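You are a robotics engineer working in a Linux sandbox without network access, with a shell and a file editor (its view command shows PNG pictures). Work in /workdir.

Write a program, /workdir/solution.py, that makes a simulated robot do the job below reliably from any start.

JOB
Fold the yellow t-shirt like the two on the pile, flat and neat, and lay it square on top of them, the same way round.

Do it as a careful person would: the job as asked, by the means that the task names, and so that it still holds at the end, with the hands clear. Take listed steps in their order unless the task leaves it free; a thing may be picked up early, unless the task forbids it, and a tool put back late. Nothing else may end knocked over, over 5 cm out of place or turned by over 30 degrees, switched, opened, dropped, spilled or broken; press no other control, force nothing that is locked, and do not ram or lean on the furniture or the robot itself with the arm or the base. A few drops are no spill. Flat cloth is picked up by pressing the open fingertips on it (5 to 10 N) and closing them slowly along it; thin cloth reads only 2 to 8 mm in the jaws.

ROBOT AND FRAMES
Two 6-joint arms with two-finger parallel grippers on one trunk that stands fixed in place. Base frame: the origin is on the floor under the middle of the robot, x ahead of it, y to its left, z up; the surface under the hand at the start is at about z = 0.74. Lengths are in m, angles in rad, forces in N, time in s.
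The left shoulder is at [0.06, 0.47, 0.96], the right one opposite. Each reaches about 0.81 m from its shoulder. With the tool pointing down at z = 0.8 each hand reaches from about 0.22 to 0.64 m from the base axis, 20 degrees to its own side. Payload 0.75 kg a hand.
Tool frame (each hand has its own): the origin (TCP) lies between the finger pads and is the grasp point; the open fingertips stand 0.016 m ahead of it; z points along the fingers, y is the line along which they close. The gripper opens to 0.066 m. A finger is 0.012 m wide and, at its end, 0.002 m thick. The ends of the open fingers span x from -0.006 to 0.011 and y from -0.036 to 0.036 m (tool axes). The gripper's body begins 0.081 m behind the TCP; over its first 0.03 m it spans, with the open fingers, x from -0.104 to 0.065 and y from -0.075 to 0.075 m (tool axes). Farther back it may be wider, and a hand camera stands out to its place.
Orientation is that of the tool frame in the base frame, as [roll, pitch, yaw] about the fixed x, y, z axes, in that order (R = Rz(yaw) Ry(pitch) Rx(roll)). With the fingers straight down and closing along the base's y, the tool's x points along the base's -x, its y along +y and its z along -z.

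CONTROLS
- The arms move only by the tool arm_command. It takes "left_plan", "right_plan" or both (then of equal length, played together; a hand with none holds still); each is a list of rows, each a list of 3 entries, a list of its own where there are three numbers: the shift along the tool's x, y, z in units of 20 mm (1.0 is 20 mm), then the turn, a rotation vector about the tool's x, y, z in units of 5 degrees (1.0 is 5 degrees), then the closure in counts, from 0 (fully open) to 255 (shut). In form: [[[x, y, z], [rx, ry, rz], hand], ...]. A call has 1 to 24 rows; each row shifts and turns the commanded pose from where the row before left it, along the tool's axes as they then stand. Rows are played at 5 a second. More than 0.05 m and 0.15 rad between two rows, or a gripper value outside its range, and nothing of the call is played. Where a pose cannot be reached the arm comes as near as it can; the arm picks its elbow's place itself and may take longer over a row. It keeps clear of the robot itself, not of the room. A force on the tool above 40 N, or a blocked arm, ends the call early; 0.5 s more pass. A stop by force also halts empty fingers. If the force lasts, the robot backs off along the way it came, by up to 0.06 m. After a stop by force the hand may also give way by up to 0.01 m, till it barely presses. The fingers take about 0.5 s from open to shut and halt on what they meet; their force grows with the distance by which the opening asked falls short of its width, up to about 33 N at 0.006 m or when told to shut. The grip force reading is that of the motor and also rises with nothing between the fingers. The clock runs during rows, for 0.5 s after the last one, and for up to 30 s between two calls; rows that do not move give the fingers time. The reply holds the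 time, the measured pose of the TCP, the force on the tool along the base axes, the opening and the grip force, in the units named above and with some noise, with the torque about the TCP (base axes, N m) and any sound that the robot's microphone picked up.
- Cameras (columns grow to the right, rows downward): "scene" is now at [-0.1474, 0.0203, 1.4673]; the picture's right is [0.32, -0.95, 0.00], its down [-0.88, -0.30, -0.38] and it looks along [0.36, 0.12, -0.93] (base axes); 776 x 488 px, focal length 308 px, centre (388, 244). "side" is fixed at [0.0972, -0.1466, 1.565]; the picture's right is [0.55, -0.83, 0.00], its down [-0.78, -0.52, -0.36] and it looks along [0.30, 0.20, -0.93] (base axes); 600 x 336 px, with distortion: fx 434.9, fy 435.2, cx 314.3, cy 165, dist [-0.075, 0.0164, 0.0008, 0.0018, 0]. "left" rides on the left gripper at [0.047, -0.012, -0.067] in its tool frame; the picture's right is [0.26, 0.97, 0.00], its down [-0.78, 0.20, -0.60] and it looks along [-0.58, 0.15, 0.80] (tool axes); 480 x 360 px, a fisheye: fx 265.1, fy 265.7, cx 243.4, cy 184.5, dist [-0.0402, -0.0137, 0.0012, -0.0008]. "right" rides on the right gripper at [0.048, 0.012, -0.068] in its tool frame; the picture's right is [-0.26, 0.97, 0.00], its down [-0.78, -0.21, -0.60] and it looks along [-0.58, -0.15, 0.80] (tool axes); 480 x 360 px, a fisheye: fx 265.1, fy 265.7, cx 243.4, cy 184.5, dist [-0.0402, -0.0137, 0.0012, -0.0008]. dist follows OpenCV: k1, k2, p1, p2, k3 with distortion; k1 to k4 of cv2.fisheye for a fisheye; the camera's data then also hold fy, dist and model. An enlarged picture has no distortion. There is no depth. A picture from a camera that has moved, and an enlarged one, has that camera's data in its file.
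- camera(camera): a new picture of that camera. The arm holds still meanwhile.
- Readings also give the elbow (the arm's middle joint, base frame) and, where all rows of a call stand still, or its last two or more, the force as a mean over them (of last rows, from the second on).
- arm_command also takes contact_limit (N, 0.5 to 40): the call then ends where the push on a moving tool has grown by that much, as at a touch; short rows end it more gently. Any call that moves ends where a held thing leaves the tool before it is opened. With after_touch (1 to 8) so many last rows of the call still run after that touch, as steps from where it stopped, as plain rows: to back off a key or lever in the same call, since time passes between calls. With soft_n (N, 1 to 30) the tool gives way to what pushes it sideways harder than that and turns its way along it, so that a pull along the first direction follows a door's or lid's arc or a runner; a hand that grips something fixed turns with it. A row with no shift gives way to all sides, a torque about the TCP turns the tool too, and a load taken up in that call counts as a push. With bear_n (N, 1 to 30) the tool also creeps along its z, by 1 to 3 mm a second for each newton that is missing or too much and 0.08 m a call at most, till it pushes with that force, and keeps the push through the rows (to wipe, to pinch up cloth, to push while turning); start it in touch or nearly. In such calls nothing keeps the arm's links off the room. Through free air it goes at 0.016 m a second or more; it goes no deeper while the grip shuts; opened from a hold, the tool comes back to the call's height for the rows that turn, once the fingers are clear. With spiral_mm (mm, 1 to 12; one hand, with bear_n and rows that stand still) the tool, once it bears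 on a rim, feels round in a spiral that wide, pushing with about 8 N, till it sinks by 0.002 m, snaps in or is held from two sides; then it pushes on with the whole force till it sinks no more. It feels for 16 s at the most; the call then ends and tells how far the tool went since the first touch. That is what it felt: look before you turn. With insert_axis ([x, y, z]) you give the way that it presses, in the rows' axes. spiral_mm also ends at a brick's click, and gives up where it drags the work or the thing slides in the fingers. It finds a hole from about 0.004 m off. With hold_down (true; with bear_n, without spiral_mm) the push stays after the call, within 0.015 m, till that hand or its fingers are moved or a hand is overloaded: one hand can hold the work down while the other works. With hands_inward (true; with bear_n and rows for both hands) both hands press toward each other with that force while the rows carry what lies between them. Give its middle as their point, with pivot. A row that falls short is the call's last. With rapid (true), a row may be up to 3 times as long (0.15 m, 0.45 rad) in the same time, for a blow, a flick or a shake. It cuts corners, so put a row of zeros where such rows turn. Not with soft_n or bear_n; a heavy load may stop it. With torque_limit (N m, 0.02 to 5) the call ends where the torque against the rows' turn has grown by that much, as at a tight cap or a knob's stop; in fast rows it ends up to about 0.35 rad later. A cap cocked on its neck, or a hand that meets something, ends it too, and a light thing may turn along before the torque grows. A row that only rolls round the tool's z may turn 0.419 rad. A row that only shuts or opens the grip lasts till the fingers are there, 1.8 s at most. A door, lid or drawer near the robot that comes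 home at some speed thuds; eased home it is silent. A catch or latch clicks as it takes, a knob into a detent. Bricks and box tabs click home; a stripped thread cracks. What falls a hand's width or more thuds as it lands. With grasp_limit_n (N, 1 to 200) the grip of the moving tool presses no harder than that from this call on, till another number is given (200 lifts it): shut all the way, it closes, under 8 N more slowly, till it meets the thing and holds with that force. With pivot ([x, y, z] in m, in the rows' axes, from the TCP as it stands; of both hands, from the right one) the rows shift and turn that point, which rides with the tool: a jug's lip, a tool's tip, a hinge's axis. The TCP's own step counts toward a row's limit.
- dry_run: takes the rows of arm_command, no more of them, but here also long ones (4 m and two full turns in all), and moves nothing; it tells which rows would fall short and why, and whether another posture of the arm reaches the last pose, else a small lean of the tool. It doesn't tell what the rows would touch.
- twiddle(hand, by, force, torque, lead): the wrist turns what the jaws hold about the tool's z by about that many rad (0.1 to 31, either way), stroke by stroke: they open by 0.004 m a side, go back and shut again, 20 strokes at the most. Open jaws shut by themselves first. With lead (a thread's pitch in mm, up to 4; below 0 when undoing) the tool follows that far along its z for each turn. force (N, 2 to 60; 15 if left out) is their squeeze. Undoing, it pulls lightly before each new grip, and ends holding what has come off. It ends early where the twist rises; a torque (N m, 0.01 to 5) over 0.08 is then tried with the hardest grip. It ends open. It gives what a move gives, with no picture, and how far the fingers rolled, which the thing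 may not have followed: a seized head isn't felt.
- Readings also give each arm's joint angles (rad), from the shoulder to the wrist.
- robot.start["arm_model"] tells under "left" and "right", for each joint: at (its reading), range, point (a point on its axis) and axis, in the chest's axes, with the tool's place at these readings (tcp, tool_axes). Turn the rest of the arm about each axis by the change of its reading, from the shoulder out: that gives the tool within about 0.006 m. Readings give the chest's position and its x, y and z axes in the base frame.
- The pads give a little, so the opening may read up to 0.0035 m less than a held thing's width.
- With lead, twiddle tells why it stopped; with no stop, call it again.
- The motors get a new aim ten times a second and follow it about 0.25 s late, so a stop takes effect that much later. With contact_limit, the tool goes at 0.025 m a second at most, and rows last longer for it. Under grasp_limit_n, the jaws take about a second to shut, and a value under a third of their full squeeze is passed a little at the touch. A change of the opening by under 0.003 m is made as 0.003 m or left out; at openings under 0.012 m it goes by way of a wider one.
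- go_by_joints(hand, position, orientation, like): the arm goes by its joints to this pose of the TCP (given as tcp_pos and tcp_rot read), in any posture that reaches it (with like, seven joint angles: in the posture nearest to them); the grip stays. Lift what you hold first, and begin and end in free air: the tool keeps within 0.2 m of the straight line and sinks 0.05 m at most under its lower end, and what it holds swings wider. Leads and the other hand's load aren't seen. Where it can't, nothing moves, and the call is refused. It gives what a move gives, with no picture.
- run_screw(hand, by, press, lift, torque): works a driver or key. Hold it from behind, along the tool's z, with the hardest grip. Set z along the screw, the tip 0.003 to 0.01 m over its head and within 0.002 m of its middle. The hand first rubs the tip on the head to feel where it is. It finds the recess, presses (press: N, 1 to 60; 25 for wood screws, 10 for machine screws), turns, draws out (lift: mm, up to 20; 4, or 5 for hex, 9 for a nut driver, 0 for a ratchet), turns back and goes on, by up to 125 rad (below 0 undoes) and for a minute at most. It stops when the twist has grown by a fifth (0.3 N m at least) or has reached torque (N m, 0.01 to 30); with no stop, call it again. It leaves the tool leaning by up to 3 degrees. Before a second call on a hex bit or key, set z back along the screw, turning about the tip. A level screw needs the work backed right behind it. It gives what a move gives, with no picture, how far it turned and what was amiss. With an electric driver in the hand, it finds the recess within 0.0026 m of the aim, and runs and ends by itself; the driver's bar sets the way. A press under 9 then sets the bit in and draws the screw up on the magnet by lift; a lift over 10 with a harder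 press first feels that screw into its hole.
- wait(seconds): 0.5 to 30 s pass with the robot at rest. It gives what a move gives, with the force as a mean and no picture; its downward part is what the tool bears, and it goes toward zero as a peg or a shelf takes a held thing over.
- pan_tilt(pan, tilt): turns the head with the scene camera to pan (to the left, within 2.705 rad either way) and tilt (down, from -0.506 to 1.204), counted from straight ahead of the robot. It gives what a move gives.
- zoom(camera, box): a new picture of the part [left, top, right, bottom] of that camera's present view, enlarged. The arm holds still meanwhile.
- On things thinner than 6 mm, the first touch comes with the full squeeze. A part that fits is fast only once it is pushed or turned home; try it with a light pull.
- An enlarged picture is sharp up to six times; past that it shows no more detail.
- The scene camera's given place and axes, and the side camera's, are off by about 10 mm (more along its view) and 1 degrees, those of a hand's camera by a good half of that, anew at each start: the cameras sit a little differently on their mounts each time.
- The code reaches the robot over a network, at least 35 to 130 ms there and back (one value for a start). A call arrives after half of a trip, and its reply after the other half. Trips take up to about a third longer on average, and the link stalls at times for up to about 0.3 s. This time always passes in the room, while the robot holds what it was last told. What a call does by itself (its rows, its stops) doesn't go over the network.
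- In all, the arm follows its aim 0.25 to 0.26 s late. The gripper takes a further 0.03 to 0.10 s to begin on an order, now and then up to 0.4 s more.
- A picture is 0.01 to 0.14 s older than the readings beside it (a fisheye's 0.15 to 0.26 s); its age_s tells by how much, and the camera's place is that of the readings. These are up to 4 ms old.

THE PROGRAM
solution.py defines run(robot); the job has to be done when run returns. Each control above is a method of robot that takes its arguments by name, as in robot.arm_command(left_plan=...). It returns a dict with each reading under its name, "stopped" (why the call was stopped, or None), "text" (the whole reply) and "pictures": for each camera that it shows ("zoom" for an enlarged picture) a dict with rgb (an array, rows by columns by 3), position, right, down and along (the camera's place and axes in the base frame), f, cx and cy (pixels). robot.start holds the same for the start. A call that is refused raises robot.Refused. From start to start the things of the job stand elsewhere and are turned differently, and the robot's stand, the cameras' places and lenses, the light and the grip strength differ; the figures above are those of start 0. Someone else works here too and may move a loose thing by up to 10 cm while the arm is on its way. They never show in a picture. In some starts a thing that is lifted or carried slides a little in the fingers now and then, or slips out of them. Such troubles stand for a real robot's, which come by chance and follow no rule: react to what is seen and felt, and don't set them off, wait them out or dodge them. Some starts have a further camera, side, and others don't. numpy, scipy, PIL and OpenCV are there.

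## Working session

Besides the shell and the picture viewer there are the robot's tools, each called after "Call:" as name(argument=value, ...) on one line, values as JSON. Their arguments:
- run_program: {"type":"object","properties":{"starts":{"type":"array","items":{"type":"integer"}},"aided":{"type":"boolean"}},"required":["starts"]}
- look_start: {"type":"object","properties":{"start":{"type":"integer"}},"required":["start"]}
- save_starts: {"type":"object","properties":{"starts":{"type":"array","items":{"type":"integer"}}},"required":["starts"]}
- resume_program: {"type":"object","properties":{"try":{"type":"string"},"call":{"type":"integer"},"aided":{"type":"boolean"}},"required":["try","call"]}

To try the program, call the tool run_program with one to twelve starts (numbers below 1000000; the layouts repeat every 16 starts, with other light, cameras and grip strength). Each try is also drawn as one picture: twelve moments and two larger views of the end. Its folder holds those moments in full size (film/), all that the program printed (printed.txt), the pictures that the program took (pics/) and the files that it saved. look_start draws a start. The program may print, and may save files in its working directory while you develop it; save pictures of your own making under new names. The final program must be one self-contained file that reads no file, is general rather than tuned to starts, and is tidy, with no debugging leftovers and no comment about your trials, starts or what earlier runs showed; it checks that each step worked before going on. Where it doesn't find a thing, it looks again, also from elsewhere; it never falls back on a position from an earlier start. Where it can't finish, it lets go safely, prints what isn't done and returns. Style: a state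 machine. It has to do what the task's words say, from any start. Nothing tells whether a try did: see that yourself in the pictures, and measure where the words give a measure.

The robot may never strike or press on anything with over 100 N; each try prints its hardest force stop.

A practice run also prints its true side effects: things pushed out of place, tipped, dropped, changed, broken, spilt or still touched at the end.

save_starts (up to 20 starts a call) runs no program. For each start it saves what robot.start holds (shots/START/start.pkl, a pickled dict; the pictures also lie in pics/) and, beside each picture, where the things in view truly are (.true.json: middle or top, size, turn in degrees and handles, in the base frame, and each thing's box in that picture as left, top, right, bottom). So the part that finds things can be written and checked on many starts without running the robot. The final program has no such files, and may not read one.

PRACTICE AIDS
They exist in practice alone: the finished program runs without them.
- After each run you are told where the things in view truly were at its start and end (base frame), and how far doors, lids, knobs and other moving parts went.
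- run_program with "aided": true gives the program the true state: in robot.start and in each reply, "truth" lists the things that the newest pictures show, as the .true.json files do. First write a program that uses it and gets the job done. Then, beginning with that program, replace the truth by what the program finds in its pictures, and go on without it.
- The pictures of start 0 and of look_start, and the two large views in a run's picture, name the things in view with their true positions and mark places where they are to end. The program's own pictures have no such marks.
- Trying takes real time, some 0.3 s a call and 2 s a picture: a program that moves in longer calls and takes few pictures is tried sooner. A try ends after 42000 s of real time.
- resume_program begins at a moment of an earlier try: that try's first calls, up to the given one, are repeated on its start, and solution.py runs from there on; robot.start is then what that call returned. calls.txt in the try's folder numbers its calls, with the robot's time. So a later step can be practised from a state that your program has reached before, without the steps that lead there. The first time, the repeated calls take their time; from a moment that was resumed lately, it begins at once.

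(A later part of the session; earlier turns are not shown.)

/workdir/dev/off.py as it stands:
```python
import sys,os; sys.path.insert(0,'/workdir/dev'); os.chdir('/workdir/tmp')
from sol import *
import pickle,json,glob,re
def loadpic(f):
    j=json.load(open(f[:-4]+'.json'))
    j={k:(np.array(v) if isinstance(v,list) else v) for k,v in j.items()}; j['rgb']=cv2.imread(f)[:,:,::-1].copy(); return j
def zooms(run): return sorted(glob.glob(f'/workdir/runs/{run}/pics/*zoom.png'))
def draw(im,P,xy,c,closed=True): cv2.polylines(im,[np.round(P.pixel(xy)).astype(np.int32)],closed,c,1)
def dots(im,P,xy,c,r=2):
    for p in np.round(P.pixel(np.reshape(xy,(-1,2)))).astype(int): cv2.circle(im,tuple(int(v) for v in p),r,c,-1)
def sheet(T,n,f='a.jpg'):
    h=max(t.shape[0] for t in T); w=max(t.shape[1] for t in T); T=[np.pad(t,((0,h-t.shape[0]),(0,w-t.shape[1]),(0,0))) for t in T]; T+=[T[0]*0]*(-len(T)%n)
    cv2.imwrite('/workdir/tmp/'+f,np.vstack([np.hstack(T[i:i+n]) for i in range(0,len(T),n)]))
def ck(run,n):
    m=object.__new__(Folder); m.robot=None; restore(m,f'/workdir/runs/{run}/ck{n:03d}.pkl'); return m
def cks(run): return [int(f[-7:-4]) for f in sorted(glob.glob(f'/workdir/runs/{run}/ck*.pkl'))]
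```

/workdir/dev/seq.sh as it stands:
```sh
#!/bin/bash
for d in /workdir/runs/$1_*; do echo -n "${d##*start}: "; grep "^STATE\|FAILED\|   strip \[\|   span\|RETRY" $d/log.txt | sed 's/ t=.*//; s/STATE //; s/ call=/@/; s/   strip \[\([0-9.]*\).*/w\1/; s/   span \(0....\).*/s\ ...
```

```bash
cd /workdir; dev/seq.sh 080; grep -h "result\|packet edges\|slide" runs/080_*/log.txt; cd dev; cat vs.py; cat ends.py | head -50; ls ../runs/080_start272
```

```text
254: assess@8 open_heap@12 !the shirt lies out of reach ! slide_shirt@12 assess@16 open_heap@20 spread@27 s0.389 lay_open@35 assess@37 hang_by_crease@41 stretch_crease@47 s0.336 check_strip@57 w0.16 take_strip@61 lay_on_pile@67 flatten@77 check_pile@84 
256: assess@8 open_heap@12 !the shirt lies out of reach ! slide_shirt@12 assess@17 open_heap@21 spread@27 s0.385 lay_open@35 assess@37 hang_by_crease@41 stretch_crease@47 s0.350 check_strip@58 w0.159 take_strip@62 lay_on_pile@68 flatten@78 check_pile@85 
270: assess@8 open_heap@12 !the shirt lies out of reach ! slide_shirt@12 assess@16 open_heap@20 spread@26 s0.388 lay_open@34 assess@36 hang_by_crease@40 stretch_crease@46 s0.335 check_strip@56 w0.162 take_strip@60 lay_on_pile@66 flatten@76 check_pile@85 
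272: assess@8 open_heap@12 !the shirt lies out of reach ! slide_shirt@12 assess@17 open_heap@21 spread@27 s0.386 lay_open@35 assess@37 hang_by_crease@41 stretch_crease@47 s0.346 check_strip@58 w0.168 take_strip@62 lay_on_pile@68 flatten@78 check_pile@87 
STATE slide_shirt call=12 t=11.2 real=9
   slide [-0.04   0.069]
   result size [0.007 0.005] low [-0.013 -0.002] high [-0.007  0.002] turn 1.0 out 0.004
   packet edges L [ 96. 101. 101.  98.  94.  90.  92.  89.] R [80. 81. 80. 79. 77. 75. 77. 77.] ends [[-98, -86, -100], [93, 96, 86]] print [ -4. -10.]
STATE slide_shirt call=12 t=11.8 real=10
   slide [-0.025  0.043]
   result size [0.01  0.011] low [ 0.007 -0.005] high [0.017 0.006] turn -8.0 out 0.003
   packet edges L [78. 80. 81. 80. 79. 78. 79. 76.] R [108. 106. 102.  98.  94.  89.  86.  80.] ends [[-105, -82, -98], [93, 102, 97]] print [ 9. -9.]
STATE slide_shirt call=12 t=11.1 real=9
   slide [-0.04   0.069]
   result size [-0.004  0.001] low [0.    0.002] high [-0.004  0.002] turn -2.0 out 0.007
   packet edges L [88. 87. 85. 84. 82. 84. 86. 86.] R [90. 86. 82. 78. 76. 78. 76. 75.] ends [[-91, -90, -100], [92, 97, 89]] print [  9. -20.]
STATE slide_shirt call=12 t=11.3 real=10
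   slide [-0.025  0.043]
   result size [0.021 0.008] low [-0.017 -0.004] high [0.004 0.003] turn -2.0 out 0.009
   packet edges L [ 99. 110. 110. 100.  85.  85.  85.  85.] R [91. 91. 89. 88. 86. 85. 84. 80.] ends [[-92, -88, -103], [92, 98, 93]] print [  2. -18.]
"""vs.py cols size RUN_startN:i,j,k ... -> tmp/a.jpg (from the vNN jpgs)"""
import cv2,numpy as np,glob,sys
n,S=int(sys.argv[1]),int(sys.argv[2]); T=[]
for a in sys.argv[3:]:
    r,ix=a.split(':'); fs=sorted(glob.glob(f'/workdir/runs/{r}/v[0-9]*.jpg'))
    sel=[f for f in fs if ix=='all' or any(k in f.split('/')[-1] for k in ix.split(',') if not k.isdigit()) or str(int(f.split('/')[-1][1:3])) in ix.split(',')]
    for f in sel:
        im=cv2.imread(f); k=S/max(im.shape); im=cv2.resize(im,None,fx=k,fy=k,interpolation=cv2.INTER_AREA)[:S,:S]; im=np.pad(im,((0,S-im.shape[0]),(0,S-im.shape[1]),(0,0)))
        cv2.putText(im,r[:4]+r[9:]+' '+f.split('/')[-1][1:-4],(3,14),0,.45,(255,0,0),1); T.append(im)
T+=[T[0]*0]*(-len(T)%n)
cv2.imwrite('/workdir/tmp/a.jpg',np.vstack([np.hstack(T[i:i+n]) for i in range(0,len(T),n)]))
from off import *
R=[]
for r in sys.argv[1:]:
  for d in sorted(glob.glob(f'/workdir/runs/{r}_*')):
    run=d.split('/')[-1]; L=open(d+'/log.txt').read()
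    m=re.search(r'result size \[(.*?)\] low \[(.*?)\] high \[(.*?)\] turn (\S+) out (\S+)',L)
    n=re.findall(r'STATE (?:finish|square_up) call=(\d+)',L)
    if not m or not n: continue
    M=ck(run,int(n[0])); f=M.pile.frame
    c=M.shirt.collar(Frame(f.world([0,-.1]),f.v)); cu=f.local(c.frame.origin)
    pr=f.local(M.shirt.print_centre)
    sp=re.findall(r'strip collar \S+ \[\s*(\S+)\s+\S+\s*\] print \[\s*(\S+)',L)[-1]
    s,lo,hi=[np.array(list(map(float,g.split())))*1000 for g in m.groups()[:3]]
    row=[int(run[9:])%16,*s,*lo,*hi,float(m.group(4)),*(cu*1000),*(pr*1000),float(sp[0])*1000,float(sp[1])*1000,laying_margin(f)*1000,np.degrees(angle_of(-f.v))]
    R.append(row+[int(run[9:])])
R=np.array(sorted(R))
print('lay  dw  dl  lou lov hiu hiv turn cu  cv  pu  pv  scu spu marg yaw start')
for r in R: print(*[f'{x:4.0f}' for x in r],sep='')
print(*[f'{x:4.0f}' for x in R.mean(0)],sep=''); print(*[f'{x:4.0f}' for x in R.std(0)],sep='')
calls.txt
ck000.pkl
ck008.pkl
ck012.pkl
ck017.pkl
ck021.pkl
ck027.pkl
ck035.pkl
ck037.pkl
ck041.pkl
ck047.pkl
ck056.pkl
ck058.pkl
ck062.pkl
ck068.pkl
ck078.pkl
ck087.pkl
ck092.pkl
film
film.png
log.txt
mont0.jpg
over.pkl
pics
printed.txt
solution.py
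unpatted.pkl
v00_assess.jpg
v01_assess.jpg
v02_hang.jpg
v03_assess.jpg
v04_check_strip.jpg
v05_packet.jpg
v06_over.jpg
v07_laid.jpg
v08_flatten.jpg
v09_check_pile.jpg
```

```bash
cd /workdir; python3 dev/vs.py 4 390 080_start254:0,1,check_pile,check_strip 080_start256:0,1,check_pile,check_strip 080_start270:0,1,check_pile,check_strip 080_start272:0,1,check_pile,check_strip; grep -h "STATE finish" runs/080_*/log.txt
```

```text
STATE finish call=87 t=119.7 real=509
STATE finish call=90 t=124.8 real=556
STATE finish call=88 t=122.0 real=515
STATE finish call=92 t=125.8 real=545
```

View /workdir/tmp/a.jpg

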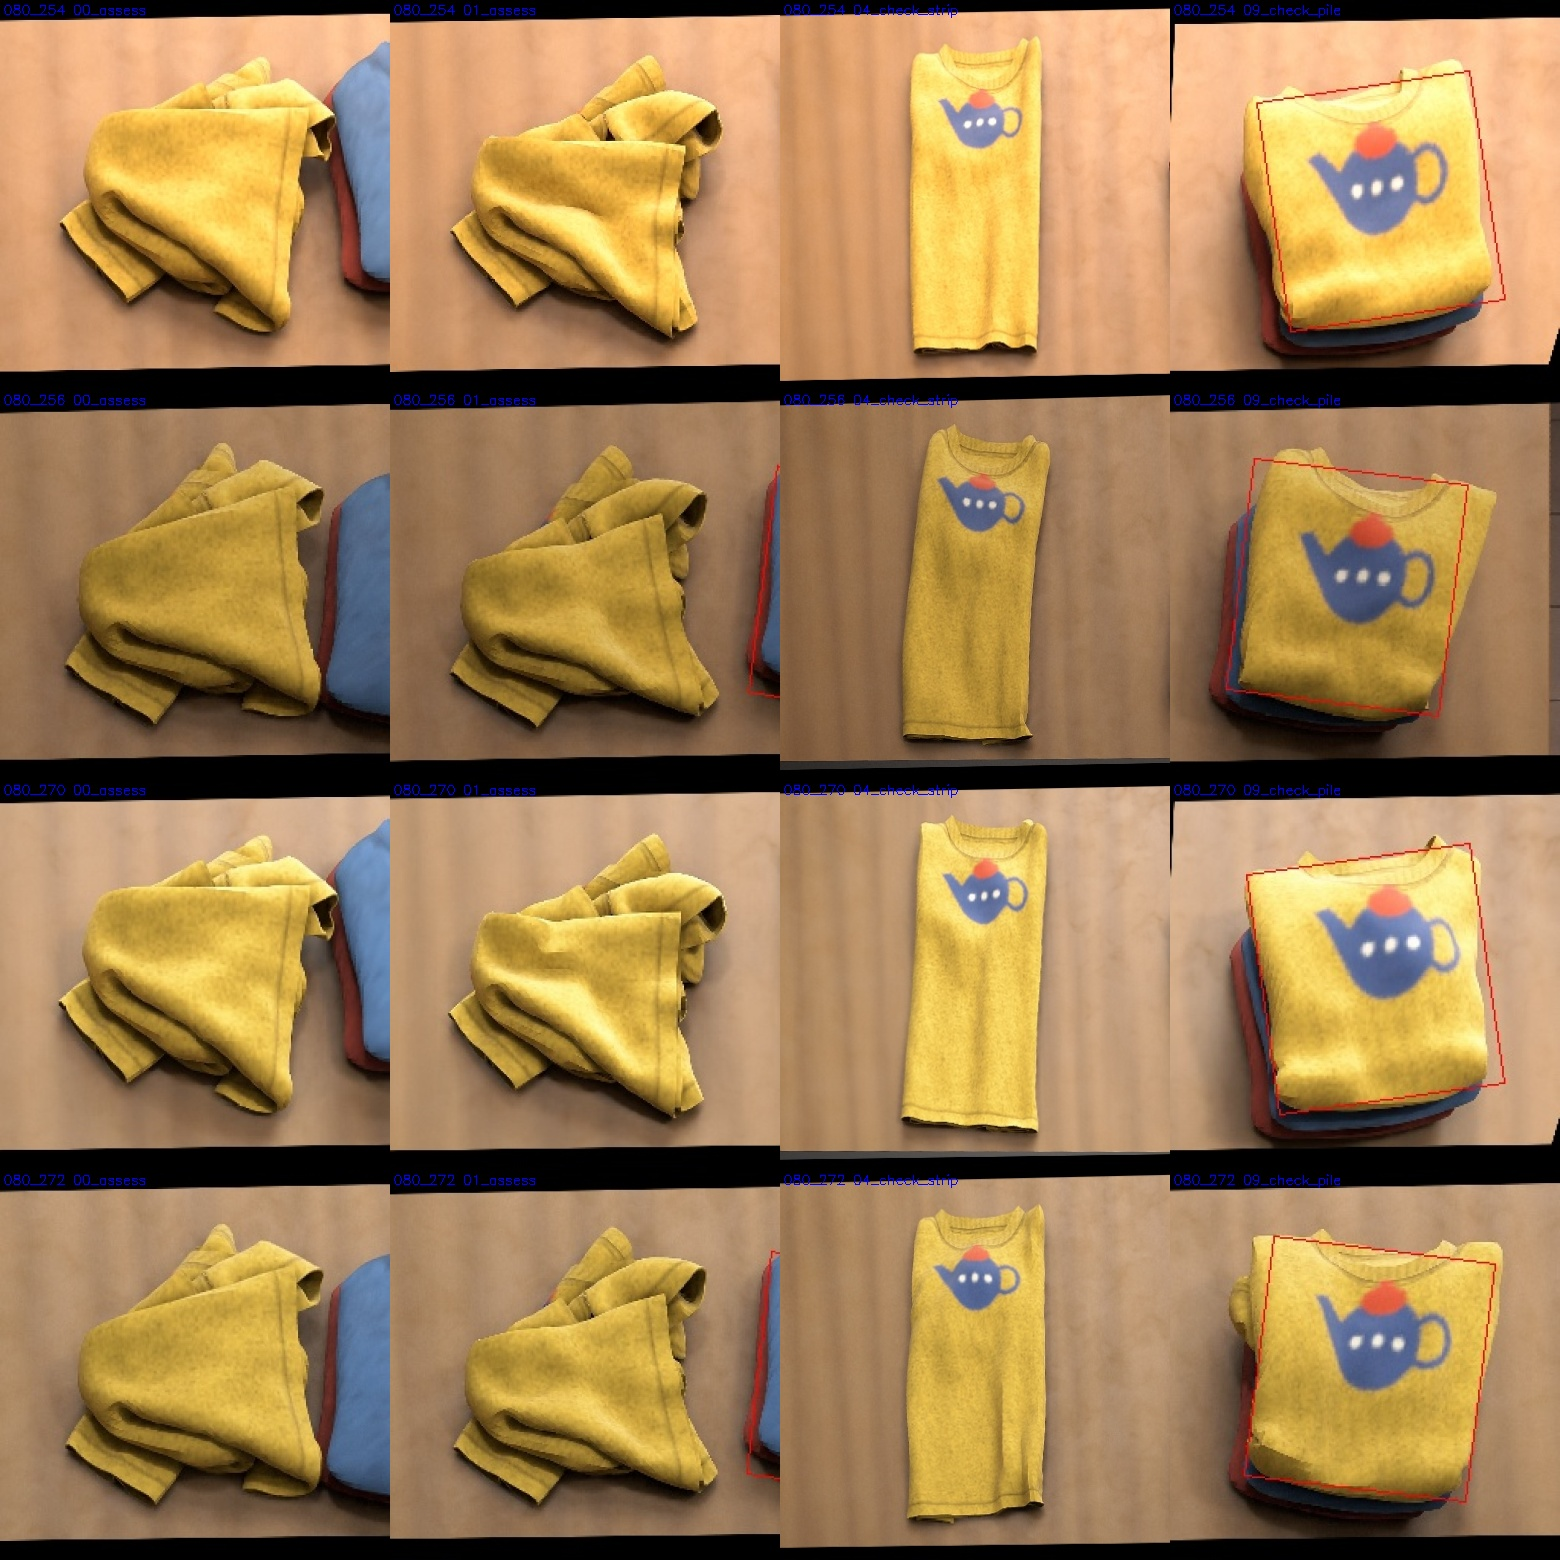

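Call:
run_program(starts=[273,274,275,276,277,278,279,280,281,283,284,285], aided=true)

```text
start 273: the program ran to its end; ended at 165 s after 115 calls; force stops 0; side effects: none; picture: runs/081_start273/film.png
truly, at the start (base frame, m): yellow t-shirt middle [0.421, -0.038, 0.763], its own corners (two of the hem, then the upper outer ends) [[0.33, -0.032, 0.742], [0.38, -0.108, 0.755], [0.449, -0.139, 0.752], [0.416, 0.069, 0.741]], the middle of its top edge [0.514, -0.102, 0.755], 23% lying open; folded blue t-shirt middle [0.505, -0.319, 0.77], turned -74.0 degrees; folded red t-shirt middle [0.509, -0.309, 0.75], turned -77.0 degrees
truly, at the end (base frame, m): yellow t-shirt middle [0.492, -0.314, 0.796], its own corners (two of the hem, then the upper outer ends) [[0.569, -0.222, 0.784], [0.572, -0.332, 0.785], [0.53, -0.279, 0.796], [0.517, -0.372, 0.799]], the middle of its top edge [0.578, -0.275, 0.784], 27% lying open; folded blue t-shirt middle [0.508, -0.319, 0.77], turned -78.0 degrees; folded red t-shirt middle [0.512, -0.313, 0.75], turned -77.0 degrees
The shirt lies folded on the pile.

start 274: the program ran to its end; ended at 127 s after 93 calls; force stops 1, the hardest at 44 N; side effects: none; picture: runs/081_start274/film.png
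truly, at the start (base frame, m): yellow t-shirt middle [0.468, 0.116, 0.763], its own corners (two of the hem, then the upper outer ends) [[0.377, 0.11, 0.742], [0.437, 0.041, 0.755], [0.509, 0.02, 0.752], [0.449, 0.222, 0.741]], the middle of its top edge [0.568, 0.066, 0.755], 24% lying open; folded blue t-shirt middle [0.538, -0.18, 0.77], turned -74.0 degrees; folded red t-shirt middle [0.541, -0.17, 0.75], turned -77.0 degrees
truly, at the end (base frame, m): yellow t-shirt middle [0.529, -0.176, 0.797], its own corners (two of the hem, then the upper outer ends) [[0.579, -0.08, 0.787], [0.597, -0.208, 0.798], [0.585, -0.12, 0.799], [0.57, -0.166, 0.793]], the middle of its top edge [0.617, -0.138, 0.782], 27% lying open
The shirt lies folded on the pile.

start 275: the program ran to its end; ended at 113 s after 85 calls; force stops 0; side effects: none; picture: runs/081_start275/film.png
truly, at the start (base frame, m): yellow t-shirt middle [0.335, 0.007, 0.763], its own corners (two of the hem, then the upper outer ends) [[0.244, 0.0, 0.742], [0.305, -0.068, 0.755], [0.377, -0.089, 0.752], [0.315, 0.112, 0.741]], the middle of its top edge [0.436, -0.042, 0.755], 24% lying open; folded blue t-shirt middle [0.345, -0.295, 0.77], turned -80.0 degrees; folded red t-shirt middle [0.349, -0.286, 0.75], turned -83.0 degrees
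truly, at the end (base frame, m): yellow t-shirt middle [0.334, -0.281, 0.795], its own corners (two of the hem, then the upper outer ends) [[0.405, -0.201, 0.787], [0.399, -0.312, 0.798], [0.355, -0.234, 0.806], [0.356, -0.302, 0.794]], the middle of its top edge [0.42, -0.235, 0.782], 27% lying open; folded blue t-shirt middle [0.345, -0.295, 0.77], turned -80.0 degrees; folded red t-shirt middle [0.349, -0.286, 0.75], turned -83.0 degrees
The shirt lies folded on the pile.

start 276: the program ran to its end; ended at 105 s after 80 calls; force stops 0; side effects: none; picture: runs/081_start276/film.png
truly, at the start (base frame, m): yellow t-shirt middle [0.391, -0.001, 0.763], its own corners (two of the hem, then the upper outer ends) [[0.3, -0.007, 0.742], [0.36, -0.076, 0.755], [0.432, -0.097, 0.752], [0.372, 0.105, 0.741]], the middle of its top edge [0.491, -0.052, 0.755], 24% lying open; folded blue t-shirt middle [0.399, -0.245, 0.77], turned -92.0 degrees; folded red t-shirt middle [0.404, -0.24, 0.75], turned -95.0 degrees
truly, at the end (base frame, m): yellow t-shirt middle [0.389, -0.243, 0.796], its own corners (two of the hem, then the upper outer ends) [[0.45, -0.214, 0.784], [0.435, -0.261, 0.789], [0.459, -0.204, 0.797], [0.436, -0.246, 0.782]], the middle of its top edge [0.498, -0.238, 0.782], 29% lying open; folded blue t-shirt middle [0.399, -0.245, 0.77], turned -92.0 degrees; folded red t-shirt middle [0.404, -0.24, 0.75], turned -95.0 degrees
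The shirt lies folded on the pile.

start 277: the program ran to its end; ended at 141 s after 95 calls; force stops 0; side effects: none; picture: runs/081_start277/film.png
truly, at the start (base frame, m): yellow t-shirt middle [0.442, 0.005, 0.763], its own corners (two of the hem, then the upper outer ends) [[0.364, -0.043, 0.742], [0.45, -0.075, 0.755], [0.523, -0.06, 0.751], [0.375, 0.089, 0.741]], the middle of its top edge [0.554, 0.009, 0.755], 24% lying open; folded blue t-shirt middle [0.397, -0.277, 0.77], turned -92.0 degrees; folded red t-shirt middle [0.403, -0.272, 0.75], turned -94.0 degrees
truly, at the end (base frame, m): yellow t-shirt middle [0.408, -0.279, 0.796], its own corners (two of the hem, then the upper outer ends) [[0.479, -0.241, 0.787], [0.457, -0.321, 0.797], [0.467, -0.274, 0.796], [0.448, -0.274, 0.793]], the middle of its top edge [0.504, -0.278, 0.774], 29% lying open; folded blue t-shirt middle [0.401, -0.281, 0.77], turned -88.0 degrees; folded red t-shirt middle [0.408, -0.28, 0.75], turned -89.0 degrees
The shirt lies folded on the pile.

start 278: the program ran to its end; ended at 111 s after 84 calls; force stops 0; side effects: none; picture: runs/081_start278/film.png
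truly, at the start (base frame, m): yellow t-shirt middle [0.414, 0.078, 0.763], its own corners (two of the hem, then the upper outer ends) [[0.341, 0.023, 0.742], [0.429, -0.002, 0.755], [0.501, 0.02, 0.751], [0.341, 0.156, 0.741]], the middle of its top edge [0.526, 0.091, 0.755], 24% lying open; folded blue t-shirt middle [0.403, -0.187, 0.77], turned -103.0 degrees; folded red t-shirt middle [0.407, -0.183, 0.75], turned -106.0 degrees
truly, at the end (base frame, m): yellow t-shirt middle [0.391, -0.186, 0.795], its own corners (two of the hem, then the upper outer ends) [[0.459, -0.165, 0.789], [0.434, -0.222, 0.795], [0.468, -0.168, 0.791], [0.424, -0.172, 0.798]], the middle of its top edge [0.5, -0.204, 0.782], 30% lying open; folded blue t-shirt middle [0.403, -0.187, 0.77], turned -103.0 degrees
The shirt lies folded on the pile.

start 279: the program ran to its end; ended at 161 s after 107 calls; force stops 0; side effects: none; picture: runs/081_start279/film.png
truly, at the start (base frame, m): yellow t-shirt middle [0.396, -0.179, 0.763], its own corners (two of the hem, then the upper outer ends) [[0.31, -0.211, 0.742], [0.388, -0.259, 0.755], [0.463, -0.259, 0.752], [0.348, -0.083, 0.741]], the middle of its top edge [0.507, -0.198, 0.755], 24% lying open; folded blue t-shirt middle [0.415, -0.45, 0.77], turned -96.0 degrees; folded red t-shirt middle [0.42, -0.445, 0.75], turned -99.0 degrees
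truly, at the end (base frame, m): yellow t-shirt middle [0.429, -0.456, 0.792], its own corners (two of the hem, then the upper outer ends) [[0.481, -0.433, 0.79], [0.466, -0.522, 0.782], [0.48, -0.522, 0.783], [0.498, -0.45, 0.782]], the middle of its top edge [0.529, -0.465, 0.76], 35% lying open; folded blue t-shirt middle [0.424, -0.458, 0.77], turned -92.0 degrees; folded red t-shirt middle [0.429, -0.456, 0.75], turned -92.0 degrees
Not done: the folded shirt does not lie square on the pile.

start 280: the program ran to its end; ended at 117 s after 87 calls; force stops 0; side effects: none; picture: runs/081_start280/film.png
truly, at the start (base frame, m): yellow t-shirt middle [0.36, 0.118, 0.763], its own corners (two of the hem, then the upper outer ends) [[0.277, 0.079, 0.742], [0.359, 0.038, 0.755], [0.434, 0.045, 0.752], [0.302, 0.209, 0.741]], the middle of its top edge [0.472, 0.11, 0.755], 24% lying open; folded blue t-shirt middle [0.418, -0.145, 0.77], turned -108.0 degrees; folded red t-shirt middle [0.422, -0.142, 0.75], turned -111.0 degrees
truly, at the end (base frame, m): yellow t-shirt middle [0.414, -0.139, 0.795], its own corners (two of the hem, then the upper outer ends) [[0.499, -0.147, 0.789], [0.454, -0.222, 0.785], [0.455, -0.095, 0.804], [0.442, -0.182, 0.786]], the middle of its top edge [0.513, -0.174, 0.781], 28% lying open
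The shirt lies folded on the pile.

start 281: the program ran to its end; ended at 106 s after 79 calls; force stops 0; side effects: none; picture: runs/081_start281/film.png
truly, at the start (base frame, m): yellow t-shirt middle [0.379, -0.071, 0.763], its own corners (two of the hem, then the upper outer ends) [[0.293, -0.102, 0.742], [0.37, -0.151, 0.755], [0.445, -0.151, 0.752], [0.331, 0.025, 0.741]], the middle of its top edge [0.489, -0.091, 0.755], 24% lying open; folded blue t-shirt middle [0.375, -0.293, 0.77], turned -79.0 degrees; folded red t-shirt middle [0.379, -0.283, 0.75], turned -81.0 degrees
truly, at the end (base frame, m): yellow t-shirt middle [0.379, -0.288, 0.794], its own corners (two of the hem, then the upper outer ends) [[0.457, -0.208, 0.781], [0.458, -0.377, 0.785], [0.453, -0.264, 0.79], [0.408, -0.32, 0.79]], the middle of its top edge [0.471, -0.255, 0.777], 30% lying open; folded blue t-shirt middle [0.375, -0.293, 0.77], turned -79.0 degrees; folded red t-shirt middle [0.379, -0.283, 0.75], turned -81.0 degrees
The shirt lies folded on the pile.

start 283: the program ran to its end; ended at 136 s after 101 calls; force stops 0; side effects: none; picture: runs/081_start283/film.png
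truly, at the start (base frame, m): yellow t-shirt middle [0.419, 0.001, 0.763], its own corners (two of the hem, then the upper outer ends) [[0.33, 0.018, 0.742], [0.371, -0.064, 0.755], [0.435, -0.102, 0.752], [0.428, 0.108, 0.741]], the middle of its top edge [0.504, -0.073, 0.755], 24% lying open; folded blue t-shirt middle [0.34, -0.284, 0.77], turned -104.0 degrees; folded red t-shirt middle [0.344, -0.281, 0.75], turned -106.0 degrees
truly, at the end (base frame, m): yellow t-shirt middle [0.337, -0.28, 0.796], its own corners (two of the hem, then the upper outer ends) [[0.441, -0.248, 0.787], [0.384, -0.329, 0.798], [0.382, -0.248, 0.796], [0.353, -0.288, 0.794]], the middle of its top edge [0.436, -0.294, 0.782], 27% lying open; folded blue t-shirt middle [0.346, -0.286, 0.77], turned -105.0 degrees; folded red t-shirt middle [0.35, -0.289, 0.75], turned -106.0 degrees
The shirt lies folded on the pile.

start 284: the program ran to its end; ended at 162 s after 109 calls; force stops 0; side effects: none; picture: runs/081_start284/film.png
truly, at the start (base frame, m): yellow t-shirt middle [0.398, 0.01, 0.763], its own corners (two of the hem, then the upper outer ends) [[0.308, 0.024, 0.742], [0.352, -0.056, 0.755], [0.418, -0.093, 0.752], [0.403, 0.117, 0.741]], the middle of its top edge [0.486, -0.061, 0.755], 24% lying open; folded blue t-shirt middle [0.447, -0.284, 0.77], turned -83.0 degrees; folded red t-shirt middle [0.452, -0.275, 0.75], turned -85.0 degrees
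truly, at the end (base frame, m): yellow t-shirt middle [0.448, -0.302, 0.795], its own corners (two of the hem, then the upper outer ends) [[0.521, -0.27, 0.787], [0.548, -0.343, 0.788], [0.478, -0.263, 0.806], [0.513, -0.311, 0.8]], the middle of its top edge [0.54, -0.297, 0.786], 27% lying open; folded blue t-shirt middle [0.447, -0.305, 0.77], turned -78.0 degrees; folded red t-shirt middle [0.452, -0.3, 0.75], turned -81.0 degrees
The shirt lies folded on the pile.

start 285: the program ran to its end; ended at 109 s after 80 calls; force stops 1, the hardest at 52 N; side effects: none; picture: runs/081_start285/film.png
truly, at the start (base frame, m): yellow t-shirt middle [0.327, 0.021, 0.763], its own corners (two of the hem, then the upper outer ends) [[0.236, 0.013, 0.742], [0.298, -0.055, 0.755], [0.37, -0.074, 0.752], [0.305, 0.126, 0.741]], the middle of its top edge [0.429, -0.027, 0.755], 24% lying open; folded blue t-shirt middle [0.348, -0.272, 0.77], turned -72.0 degrees; folded red t-shirt middle [0.351, -0.261, 0.75], turned -75.0 degrees
truly, at the end (base frame, m): yellow t-shirt middle [0.341, -0.272, 0.796], its own corners (two of the hem, then the upper outer ends) [[0.408, -0.223, 0.792], [0.405, -0.309, 0.802], [0.396, -0.236, 0.797], [0.352, -0.286, 0.794]], the middle of its top edge [0.428, -0.23, 0.782], 27% lying open; folded blue t-shirt middle [0.348, -0.272, 0.77], turned -72.0 degrees; folded red t-shirt middle [0.351, -0.261, 0.75], turned -75.0 degrees
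The shirt lies folded on the pile.
```

```bash
cd /workdir; dev/seq.sh 081; for d in runs/081_*; do echo ${d##*start} $(grep "result" $d/log.txt | tail -1); grep "TRUE on" $d/log.txt | tail -1 | cut -c1-200; done; python3 dev/vs.py 4 390 $(for d in runs/081_*; do echo ${d##*/}:check_pile; done)
```

```text
273: assess@8 open_heap@12 spread@18 s0.386 lay_open@26 assess@28 hang_by_hem@32 assess@44 hang_by_crease@48 R['left'] stretch_crease@60 s0.321 check_strip@69 w0.163 fetch_pile@73 check_strip@76 w0.163 take_strip@80 lay_on_pile@86 flatten@96 check_pile@105 return_pile@108 
274: assess@8 open_heap@12 spread@19 s0.389 lay_open@27 assess@29 hang_by_crease@33 stretch_crease@39 s0.345 check_strip@50 w0.151 take_strip@54 R['left', 'right'] R['left'] lay_on_pile@72 flatten@82 check_pile@89 
275: assess@8 open_heap@12 spread@18 s0.387 lay_open@26 assess@28 hang_by_crease@32 stretch_crease@38 s0.338 check_strip@48 w0.142 take_strip@52 R['right'] lay_on_pile@64 flatten@74 check_pile@81 
276: assess@8 open_heap@12 spread@18 s0.389 lay_open@26 assess@28 hang_by_crease@32 stretch_crease@38 s0.346 check_strip@49 w0.158 take_strip@53 lay_on_pile@59 flatten@69 check_pile@76 
277: assess@8 open_heap@12 spread@18 s0.387 lay_open@26 assess@28 hang_by_crease@32 stretch_crease@38 s0.346 check_strip@49 w0.165 fetch_pile@53 check_strip@56 w0.165 take_strip@60 lay_on_pile@66 flatten@76 check_pile@85 return_pile@88 
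278: assess@8 open_heap@12 spread@18 s0.386 lay_open@26 assess@28 hang_by_crease@32 stretch_crease@38 s0.343 check_strip@49 w0.166 take_strip@53 lay_on_pile@59 flatten@69 check_pile@78 
279: assess@8 open_heap@12 spread@18 s0.386 lay_open@26 assess@28 hang_by_crease@32 R['right'] stretch_crease@44 s0.307 check_strip@52 w0.179 hang_by_edge@56 check_strip@56 w0.179 fetch_pile@60 check_strip@63 w0.179 take_strip@67 R['right'] lay_on_pile@78 flatten@88 check_pile@97 return_pile@100 
280: assess@8 open_heap@12 spread@18 s0.388 lay_open@26 assess@28 hang_by_crease@32 stretch_crease@38 s0.350 check_strip@49 w0.15 take_strip@53 R['right'] lay_on_pile@64 flatten@74 check_pile@81 
281: assess@8 open_heap@12 spread@18 s0.387 lay_open@26 assess@28 hang_by_crease@32 stretch_crease@38 s0.335 check_strip@48 w0.154 take_strip@52 lay_on_pile@58 flatten@68 check_pile@75 
283: assess@8 open_heap@12 spread@18 s0.389 lay_open@26 assess@28 hang_by_crease@32 stretch_crease@38 s0.347 check_strip@49 w0.151 fetch_pile@53 check_strip@56 w0.151 take_strip@60 R['right'] lay_on_pile@72 flatten@82 check_pile@89 return_pile@94 
284: assess@8 open_heap@12 spread@18 s0.387 lay_open@26 assess@28 hang_by_crease@32 R['right'] stretch_crease@50 s0.345 check_strip@61 w0.154 fetch_pile@65 check_strip@68 w0.154 take_strip@72 R['right'] lay_on_pile@82 flatten@92 check_pile@99 return_pile@102 
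285: assess@8 open_heap@12 spread@19 s0.390 lay_open@27 assess@29 hang_by_crease@33 stretch_crease@39 s0.349 check_strip@50 w0.151 take_strip@54 lay_on_pile@59 flatten@69 check_pile@76 
273 result size [-0.001 0.003] low [-0.013 0.007] high [-0.014 0.01 ] turn 2.0 out 0.013
   TRUE on pile: corners [[-81.0, 93.0], [72.0, 95.0], [76.0, -72.0], [-103.0, -74.0]] centre [-8. 15.] neck [-28. -78.] own [[-82.0, -80.0], [26.0, -60.0], [-35.0, -30.0], [54.0, 2.0]] top 0.817 pile
274 result size [0.005 0.004] low [-0.007 0.003] high [-0.002 0.007] turn -5.0 out 0.012
275 result size [-0.005 0.01 ] low [-0.015 -0.002] high [-0.02 0.008] turn 1.0 out 0.006
   TRUE on pile: corners [[-72.0, 100.0], [70.0, 79.0], [38.0, -99.0], [-107.0, -76.0]] centre [-16.   8.] neck [-46. -84.] own [[-82.0, -75.0], [26.0, -50.0], [-58.0, -20.0], [9.0, -10.0]] top 0.819 
276 result size [0.005 0.016] low [-0.009 -0.004] high [-0.004 0.012] turn 3.0 out 0.005
   TRUE on pile: corners [[-71.0, 104.0], [82.0, 93.0], [64.0, -104.0], [-91.0, -84.0]] centre [-2. 10.] neck [-10. -99.] own [[-33.0, -50.0], [15.0, -37.0], [-43.0, -59.0], [-0.0, -37.0]] top 0.818 p
277 result size [ 0.012 -0.004] low [-0.008 -0. ] high [ 0.004 -0.005] turn -4.0 out 0.005
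   TRUE on pile: corners [[-89.0, 70.0], [79.0, 82.0], [90.0, -95.0], [-92.0, -95.0]] centre [-2. -7.] neck [   1. -103.] own [[-37.0, -79.0], [42.0, -55.0], [-5.0, -66.0], [-5.0, -47.0]] top 0.82 pil
278 result size [0.001 0.017] low [-0.001 -0.002] high [0.001 0.016] turn -1.0 out 0.009
   TRUE on pile: corners [[73.0, 104.0], [86.0, -79.0], [-79.0, -93.0], [-81.0, 94.0]] centre [ 2. 12.] neck [ -5. -98.] own [[-34.0, -50.0], [27.0, -38.0], [-33.0, -59.0], [-19.0, -17.0]] top 0.818 p
279 result size [0.03 0.006] low [-0.014 -0.002] high [0.016 0.004] turn 2.0 out 0.008
   TRUE on pile: corners [[84.0, 85.0], [93.0, -98.0], [-101.0, -91.0], [-91.0, 82.0]] centre [-2. -5.] neck [   3. -105.] own [[-27.0, -56.0], [62.0, -44.0], [62.0, -58.0], [-11.0, -74.0]] top 0.815 
280 result size [0.005 0.006] low [-0.003 0. ] high [0.002 0.006] turn 1.0 out 0.005
281 result size [0.017 0.006] low [-0.008 -0.006] high [ 0.009 -0. ] turn -2.0 out 0.006
   TRUE on pile: corners [[-89.0, 72.0], [63.0, 87.0], [93.0, -87.0], [-93.0, -99.0]] centre [-4. -5.] neck [ -19. -101.] own [[-68.0, -97.0], [98.0, -65.0], [-14.0, -82.0], [33.0, -27.0]] top 0.814 p
283 result size [-0.004 0.008] low [-0.003 0.001] high [-0.007 0.009] turn 0.0 out 0.006
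   TRUE on pile: corners [[79.0, 83.0], [72.0, -86.0], [-79.0, -93.0], [-79.0, 89.0]] centre [-3. 10.] neck [-16. -89.] own [[-61.0, -82.0], [32.0, -48.0], [-46.0, -25.0], [0.0, -7.0]] top 0.814 pile 
284 result size [0.012 0.004] low [-0.008 -0.006] high [ 0.003 -0.002] turn -2.0 out 0.007
   TRUE on pile: corners [[-79.0, 76.0], [68.0, 82.0], [83.0, -83.0], [-92.0, -82.0]] centre [-3. -2.] neck [ 12. -93.] own [[-19.0, -80.0], [58.0, -91.0], [-35.0, -39.0], [20.0, -63.0]] top 0.816 pil
285 result size [0.011 0.004] low [-0.003 0.002] high [0.008 0.006] turn 0.0 out 0.006
   TRUE on pile: corners [[-77.0, 94.0], [66.0, 87.0], [93.0, -76.0], [-83.0, -86.0]] centre [-2.  7.] neck [-15. -89.] own [[-28.0, -72.0], [53.0, -43.0], [-19.0, -57.0], [15.0, 1.0]] top 0.823 pile 
```

View /workdir/tmp/a.jpg

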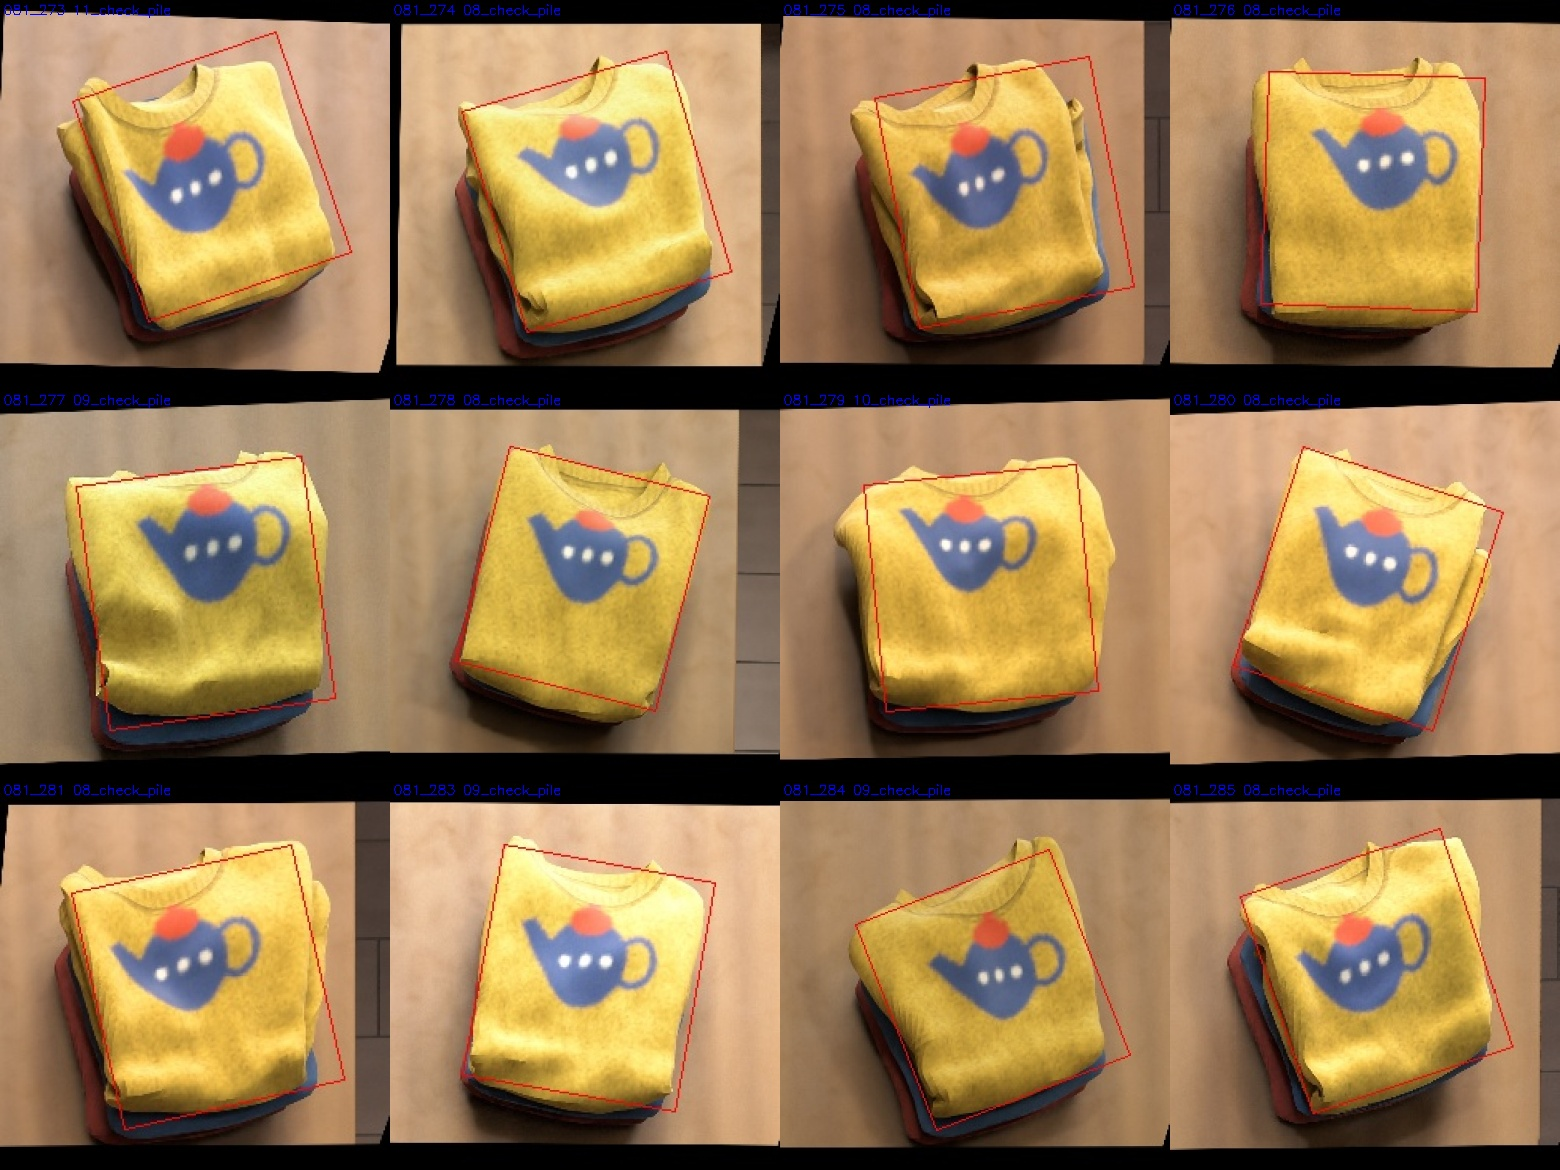

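```bash
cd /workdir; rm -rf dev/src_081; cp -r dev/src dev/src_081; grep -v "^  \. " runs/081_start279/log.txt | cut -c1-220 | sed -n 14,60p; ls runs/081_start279
```

```text
   depth left 0.0110
   depth right 0.0099
STATE spread call=18 t=23.3 real=54
   spot [0.53 0.  ] [1. 0.]
   span 0.3867970155137763 0.39
STATE lay_open call=26 t=31.3 real=123
STATE assess call=28 t=37.0 real=165
   truth look [[0.336, 0.164, 0.742], [0.359, -0.106, 0.742], [0.517, -0.201, 0.748], [0.5, 0.199, 0.742]] [0.626, 0.003, 0.742] open 0.74 top 0.771 corners [[0.336, 0.164], [0.337, -0.1], [0.561, -0.176], [0.546, 0.195]
   pile ends [27.416 28.961 34.552 33.007] [0.8   0.811 1.589 0.801]
   pile ends [28.139 32.8   37.666 33.006] [0.732 0.834 1.73  0.705]
   hem 0.81 area 0.086 print True frame [0.713 0.011] [-1.    -0.016]
   collar 0.0089 at [0.009 0.086] [-1.    -0.016]
STATE hang_by_crease call=32 t=39.7 real=168
   option 1 right 0.92 0.06 [ 0.64 -0.05] [-0.906  0.423]
   option -1 left 0.83 0.00 [0.65 0.06] [-1.  0.]
   pinch left meet [0.576 0.078] place [0.576 0.072] cost 0.30 fingers [ 0.477 -0.052 -0.878] y [ 0.108  0.994 -0.   ] right meet [0.348 0.083] place [0.349 0.077] cost 0.53 fingers [ 0.559  0.08  -0.825] y [-0.141  0.99
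   roll left 0.3 T[0.23, 0.25, 0.14] right 0.4 T[-0.06, 0.09, -0.15]
   depth left 0.0110
   depth right 0.0110
   RETRY ['right']
   roll right -2.8 T[-0.29, 0.07, -0.2]
   depth right 0.0109
STATE stretch_crease call=44 t=59.9 real=375
   span 0.3073172817201263 asked 0.325
STATE tuck_sides call=50 t=66.5 real=446
STATE check_strip call=52 t=73.3 real=509
   truth look [[0.305, 0.067, 0.742], [0.295, 0.006, 0.742], [0.575, 0.078, 0.742], [0.542, 0.074, 0.744]] [0.657, 0.079, 0.742] open 0.54 top 0.77 corners [[0.298, 0.136], [0.29, -0.02], [0.656, -0.003], [0.665, 0.125]]
   pile ends [27.416 29.219 35.094 33.29 ] [0.759 0.849 1.592 0.8  ]
   pile ends [28.055 33.149 37.762 32.668] [0.746 0.808 1.713 0.733]
   strip [0.179 0.364] [0.657 0.061] [-0.999 -0.044] ends 0.015 0.373
   edge [86. 89. 90. 90. 89. 86. 84. 81. 79. 76.]
   edge [89. 96. 90. 88. 86. 84. 81. 80. 79. 79.]
   strip collar 0.009246171649939097 [-0.015  0.003] print [-0.021  0.092]
   bumps 0.004 off middle 0.015
   taper 0.030
STATE hang_by_edge call=56 t=78.0 real=513
   option -1 left 0.44 0.16 [0.68 0.12] [-1.  0.]
STATE check_strip call=56 t=78.0 real=513
   truth look [[0.305, 0.067, 0.742], [0.295, 0.006, 0.742], [0.575, 0.078, 0.742], [0.542, 0.074, 0.744]] [0.657, 0.079, 0.742] open 0.54 top 0.77 corners [[0.298, 0.136], [0.29, -0.02], [0.656, -0.003], [0.665, 0.125]]
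   pile ends [27.416 28.911 34.447 32.953] [0.841 0.823 1.527 0.809]
   pile ends [28.19  32.809 37.693 33.073] [0.734 0.84  1.712 0.715]
   strip [0.179 0.365] [0.657 0.061] [-0.999 -0.044] ends 0.014 0.373
   edge [86. 89. 90. 90. 89. 86. 84. 81. 79. 76.]
   edge [91. 95. 90. 88. 87. 84. 81. 80. 79. 79.]
   strip collar 0.009011602418328064 [-0.016  0.002] print [-0.021  0.092]
   bumps 0.004 off middle 0.015
   taper 0.029
calls.txt
ck000.pkl
ck008.pkl
ck012.pkl
ck018.pkl
ck026.pkl
ck028.pkl
ck032.pkl
ck044.pkl
ck050.pkl
ck052.pkl
ck056.pkl
ck060.pkl
ck063.pkl
ck067.pkl
ck078.pkl
ck088.pkl
ck097.pkl
ck100.pkl
ck106.pkl
film
film.png
log.txt
mont0.jpg
over.pkl
pics
printed.txt
solution.py
unpatted.pkl
v00_assess.jpg
v01_hang.jpg
v02_assess.jpg
v03_check_strip.jpg
v04_check_strip.jpg
v05_check_strip.jpg
v06_packet.jpg
v07_over.jpg
v08_laid.jpg
v09_flatten.jpg
v10_check_pile.jpg
v11_return_pile.jpg
```

```bash
cd /workdir; python3 dev/vs.py 5 310 $(for n in 273 275 279 280 283; do echo 081_start$n:packet,over,laid,flatten,check_pile; done); cat dev/skew.py dev/hangs.py dev/off.py
```

```text
from off import *
for r in sys.argv[1:]:
  for d in sorted(glob.glob(f'/workdir/runs/{r}_*')):
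    run=d.split('/')[-1]; L=open(d+'/log.txt').read()
    n=re.findall(r'STATE take_strip call=(\d+)',L)
    if not n or 'STATE check_pile' not in L: continue
    m=ck(run,int(n[-1])); f=m.frame
    e=np.array([m.shirt.side_edge(f,s,.06,.345) for s in SIDES])*1000; w=e.sum(0)
    seg=L[L.rindex('STATE take_strip'):L.rindex('STATE lay_on_pile')]
    tips={}; out=[]
    for l in seg.splitlines():
        if l.startswith('  . '):
            for h,p,o in re.findall(r'([lr]):\[([^\]]*)\].*?o=([\d.]+)',l): tips[h]=(f.local(np.array(p.split(),float))*1000,float(o))
        if l.startswith('   roll'): td={h:tips[h][0] for h in tips}; 
    rolls=re.findall(r'(left|right) (-?[\d.]+) T',seg)
    print(run[:3],run[9:],'w collar/mid/hem',w[[1,13,-1]].round(),'touch dv',round(td['l'][1]-td['r'][1]),'shut dv',round(tips['l'][0][1]-tips['r'][0][1]),'o',tips['l'][1],tips['r'][1],'rolls',[a[0]+b for a,b in rolls])
from off import *
T=[]
for d in sorted(glob.glob(f'/workdir/runs/{sys.argv[1]}_*')):
    for tag in sys.argv[2:]:
        f=sorted(glob.glob(d+f'/v*_{tag}.jpg'))
        if not f: continue
        im=cv2.imread(f[-1]); k=450/im.shape[1]; im=cv2.resize(im,None,fx=k,fy=k,interpolation=cv2.INTER_AREA)[:300]
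        o=np.zeros((300,450,3),np.uint8); o[:im.shape[0]]=im; cv2.putText(o,d[-3:],(3,16),0,.6,(255,255,0),2); T.append(o)
sheet(T,4)
import sys,os; sys.path.insert(0,'/workdir/dev'); os.chdir('/workdir/tmp')
from sol import *
import pickle,json,glob,re
def loadpic(f):
    j=json.load(open(f[:-4]+'.json'))
    j={k:(np.array(v) if isinstance(v,list) else v) for k,v in j.items()}; j['rgb']=cv2.imread(f)[:,:,::-1].copy(); return j
def zooms(run): return sorted(glob.glob(f'/workdir/runs/{run}/pics/*zoom.png'))
def draw(im,P,xy,c,closed=True): cv2.polylines(im,[np.round(P.pixel(xy)).astype(np.int32)],closed,c,1)
def dots(im,P,xy,c,r=2):
    for p in np.round(P.pixel(np.reshape(xy,(-1,2)))).astype(int): cv2.circle(im,tuple(int(v) for v in p),r,c,-1)
def sheet(T,n,f='a.jpg'):
    h=max(t.shape[0] for t in T); w=max(t.shape[1] for t in T); T=[np.pad(t,((0,h-t.shape[0]),(0,w-t.shape[1]),(0,0))) for t in T]; T+=[T[0]*0]*(-len(T)%n)
    cv2.imwrite('/workdir/tmp/'+f,np.vstack([np.hstack(T[i:i+n]) for i in range(0,len(T),n)]))
def ck(run,n):
    m=object.__new__(Folder); m.robot=None; restore(m,f'/workdir/runs/{run}/ck{n:03d}.pkl'); return m
def cks(run): return [int(f[-7:-4]) for f in sorted(glob.glob(f'/workdir/runs/{run}/ck*.pkl'))]
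```

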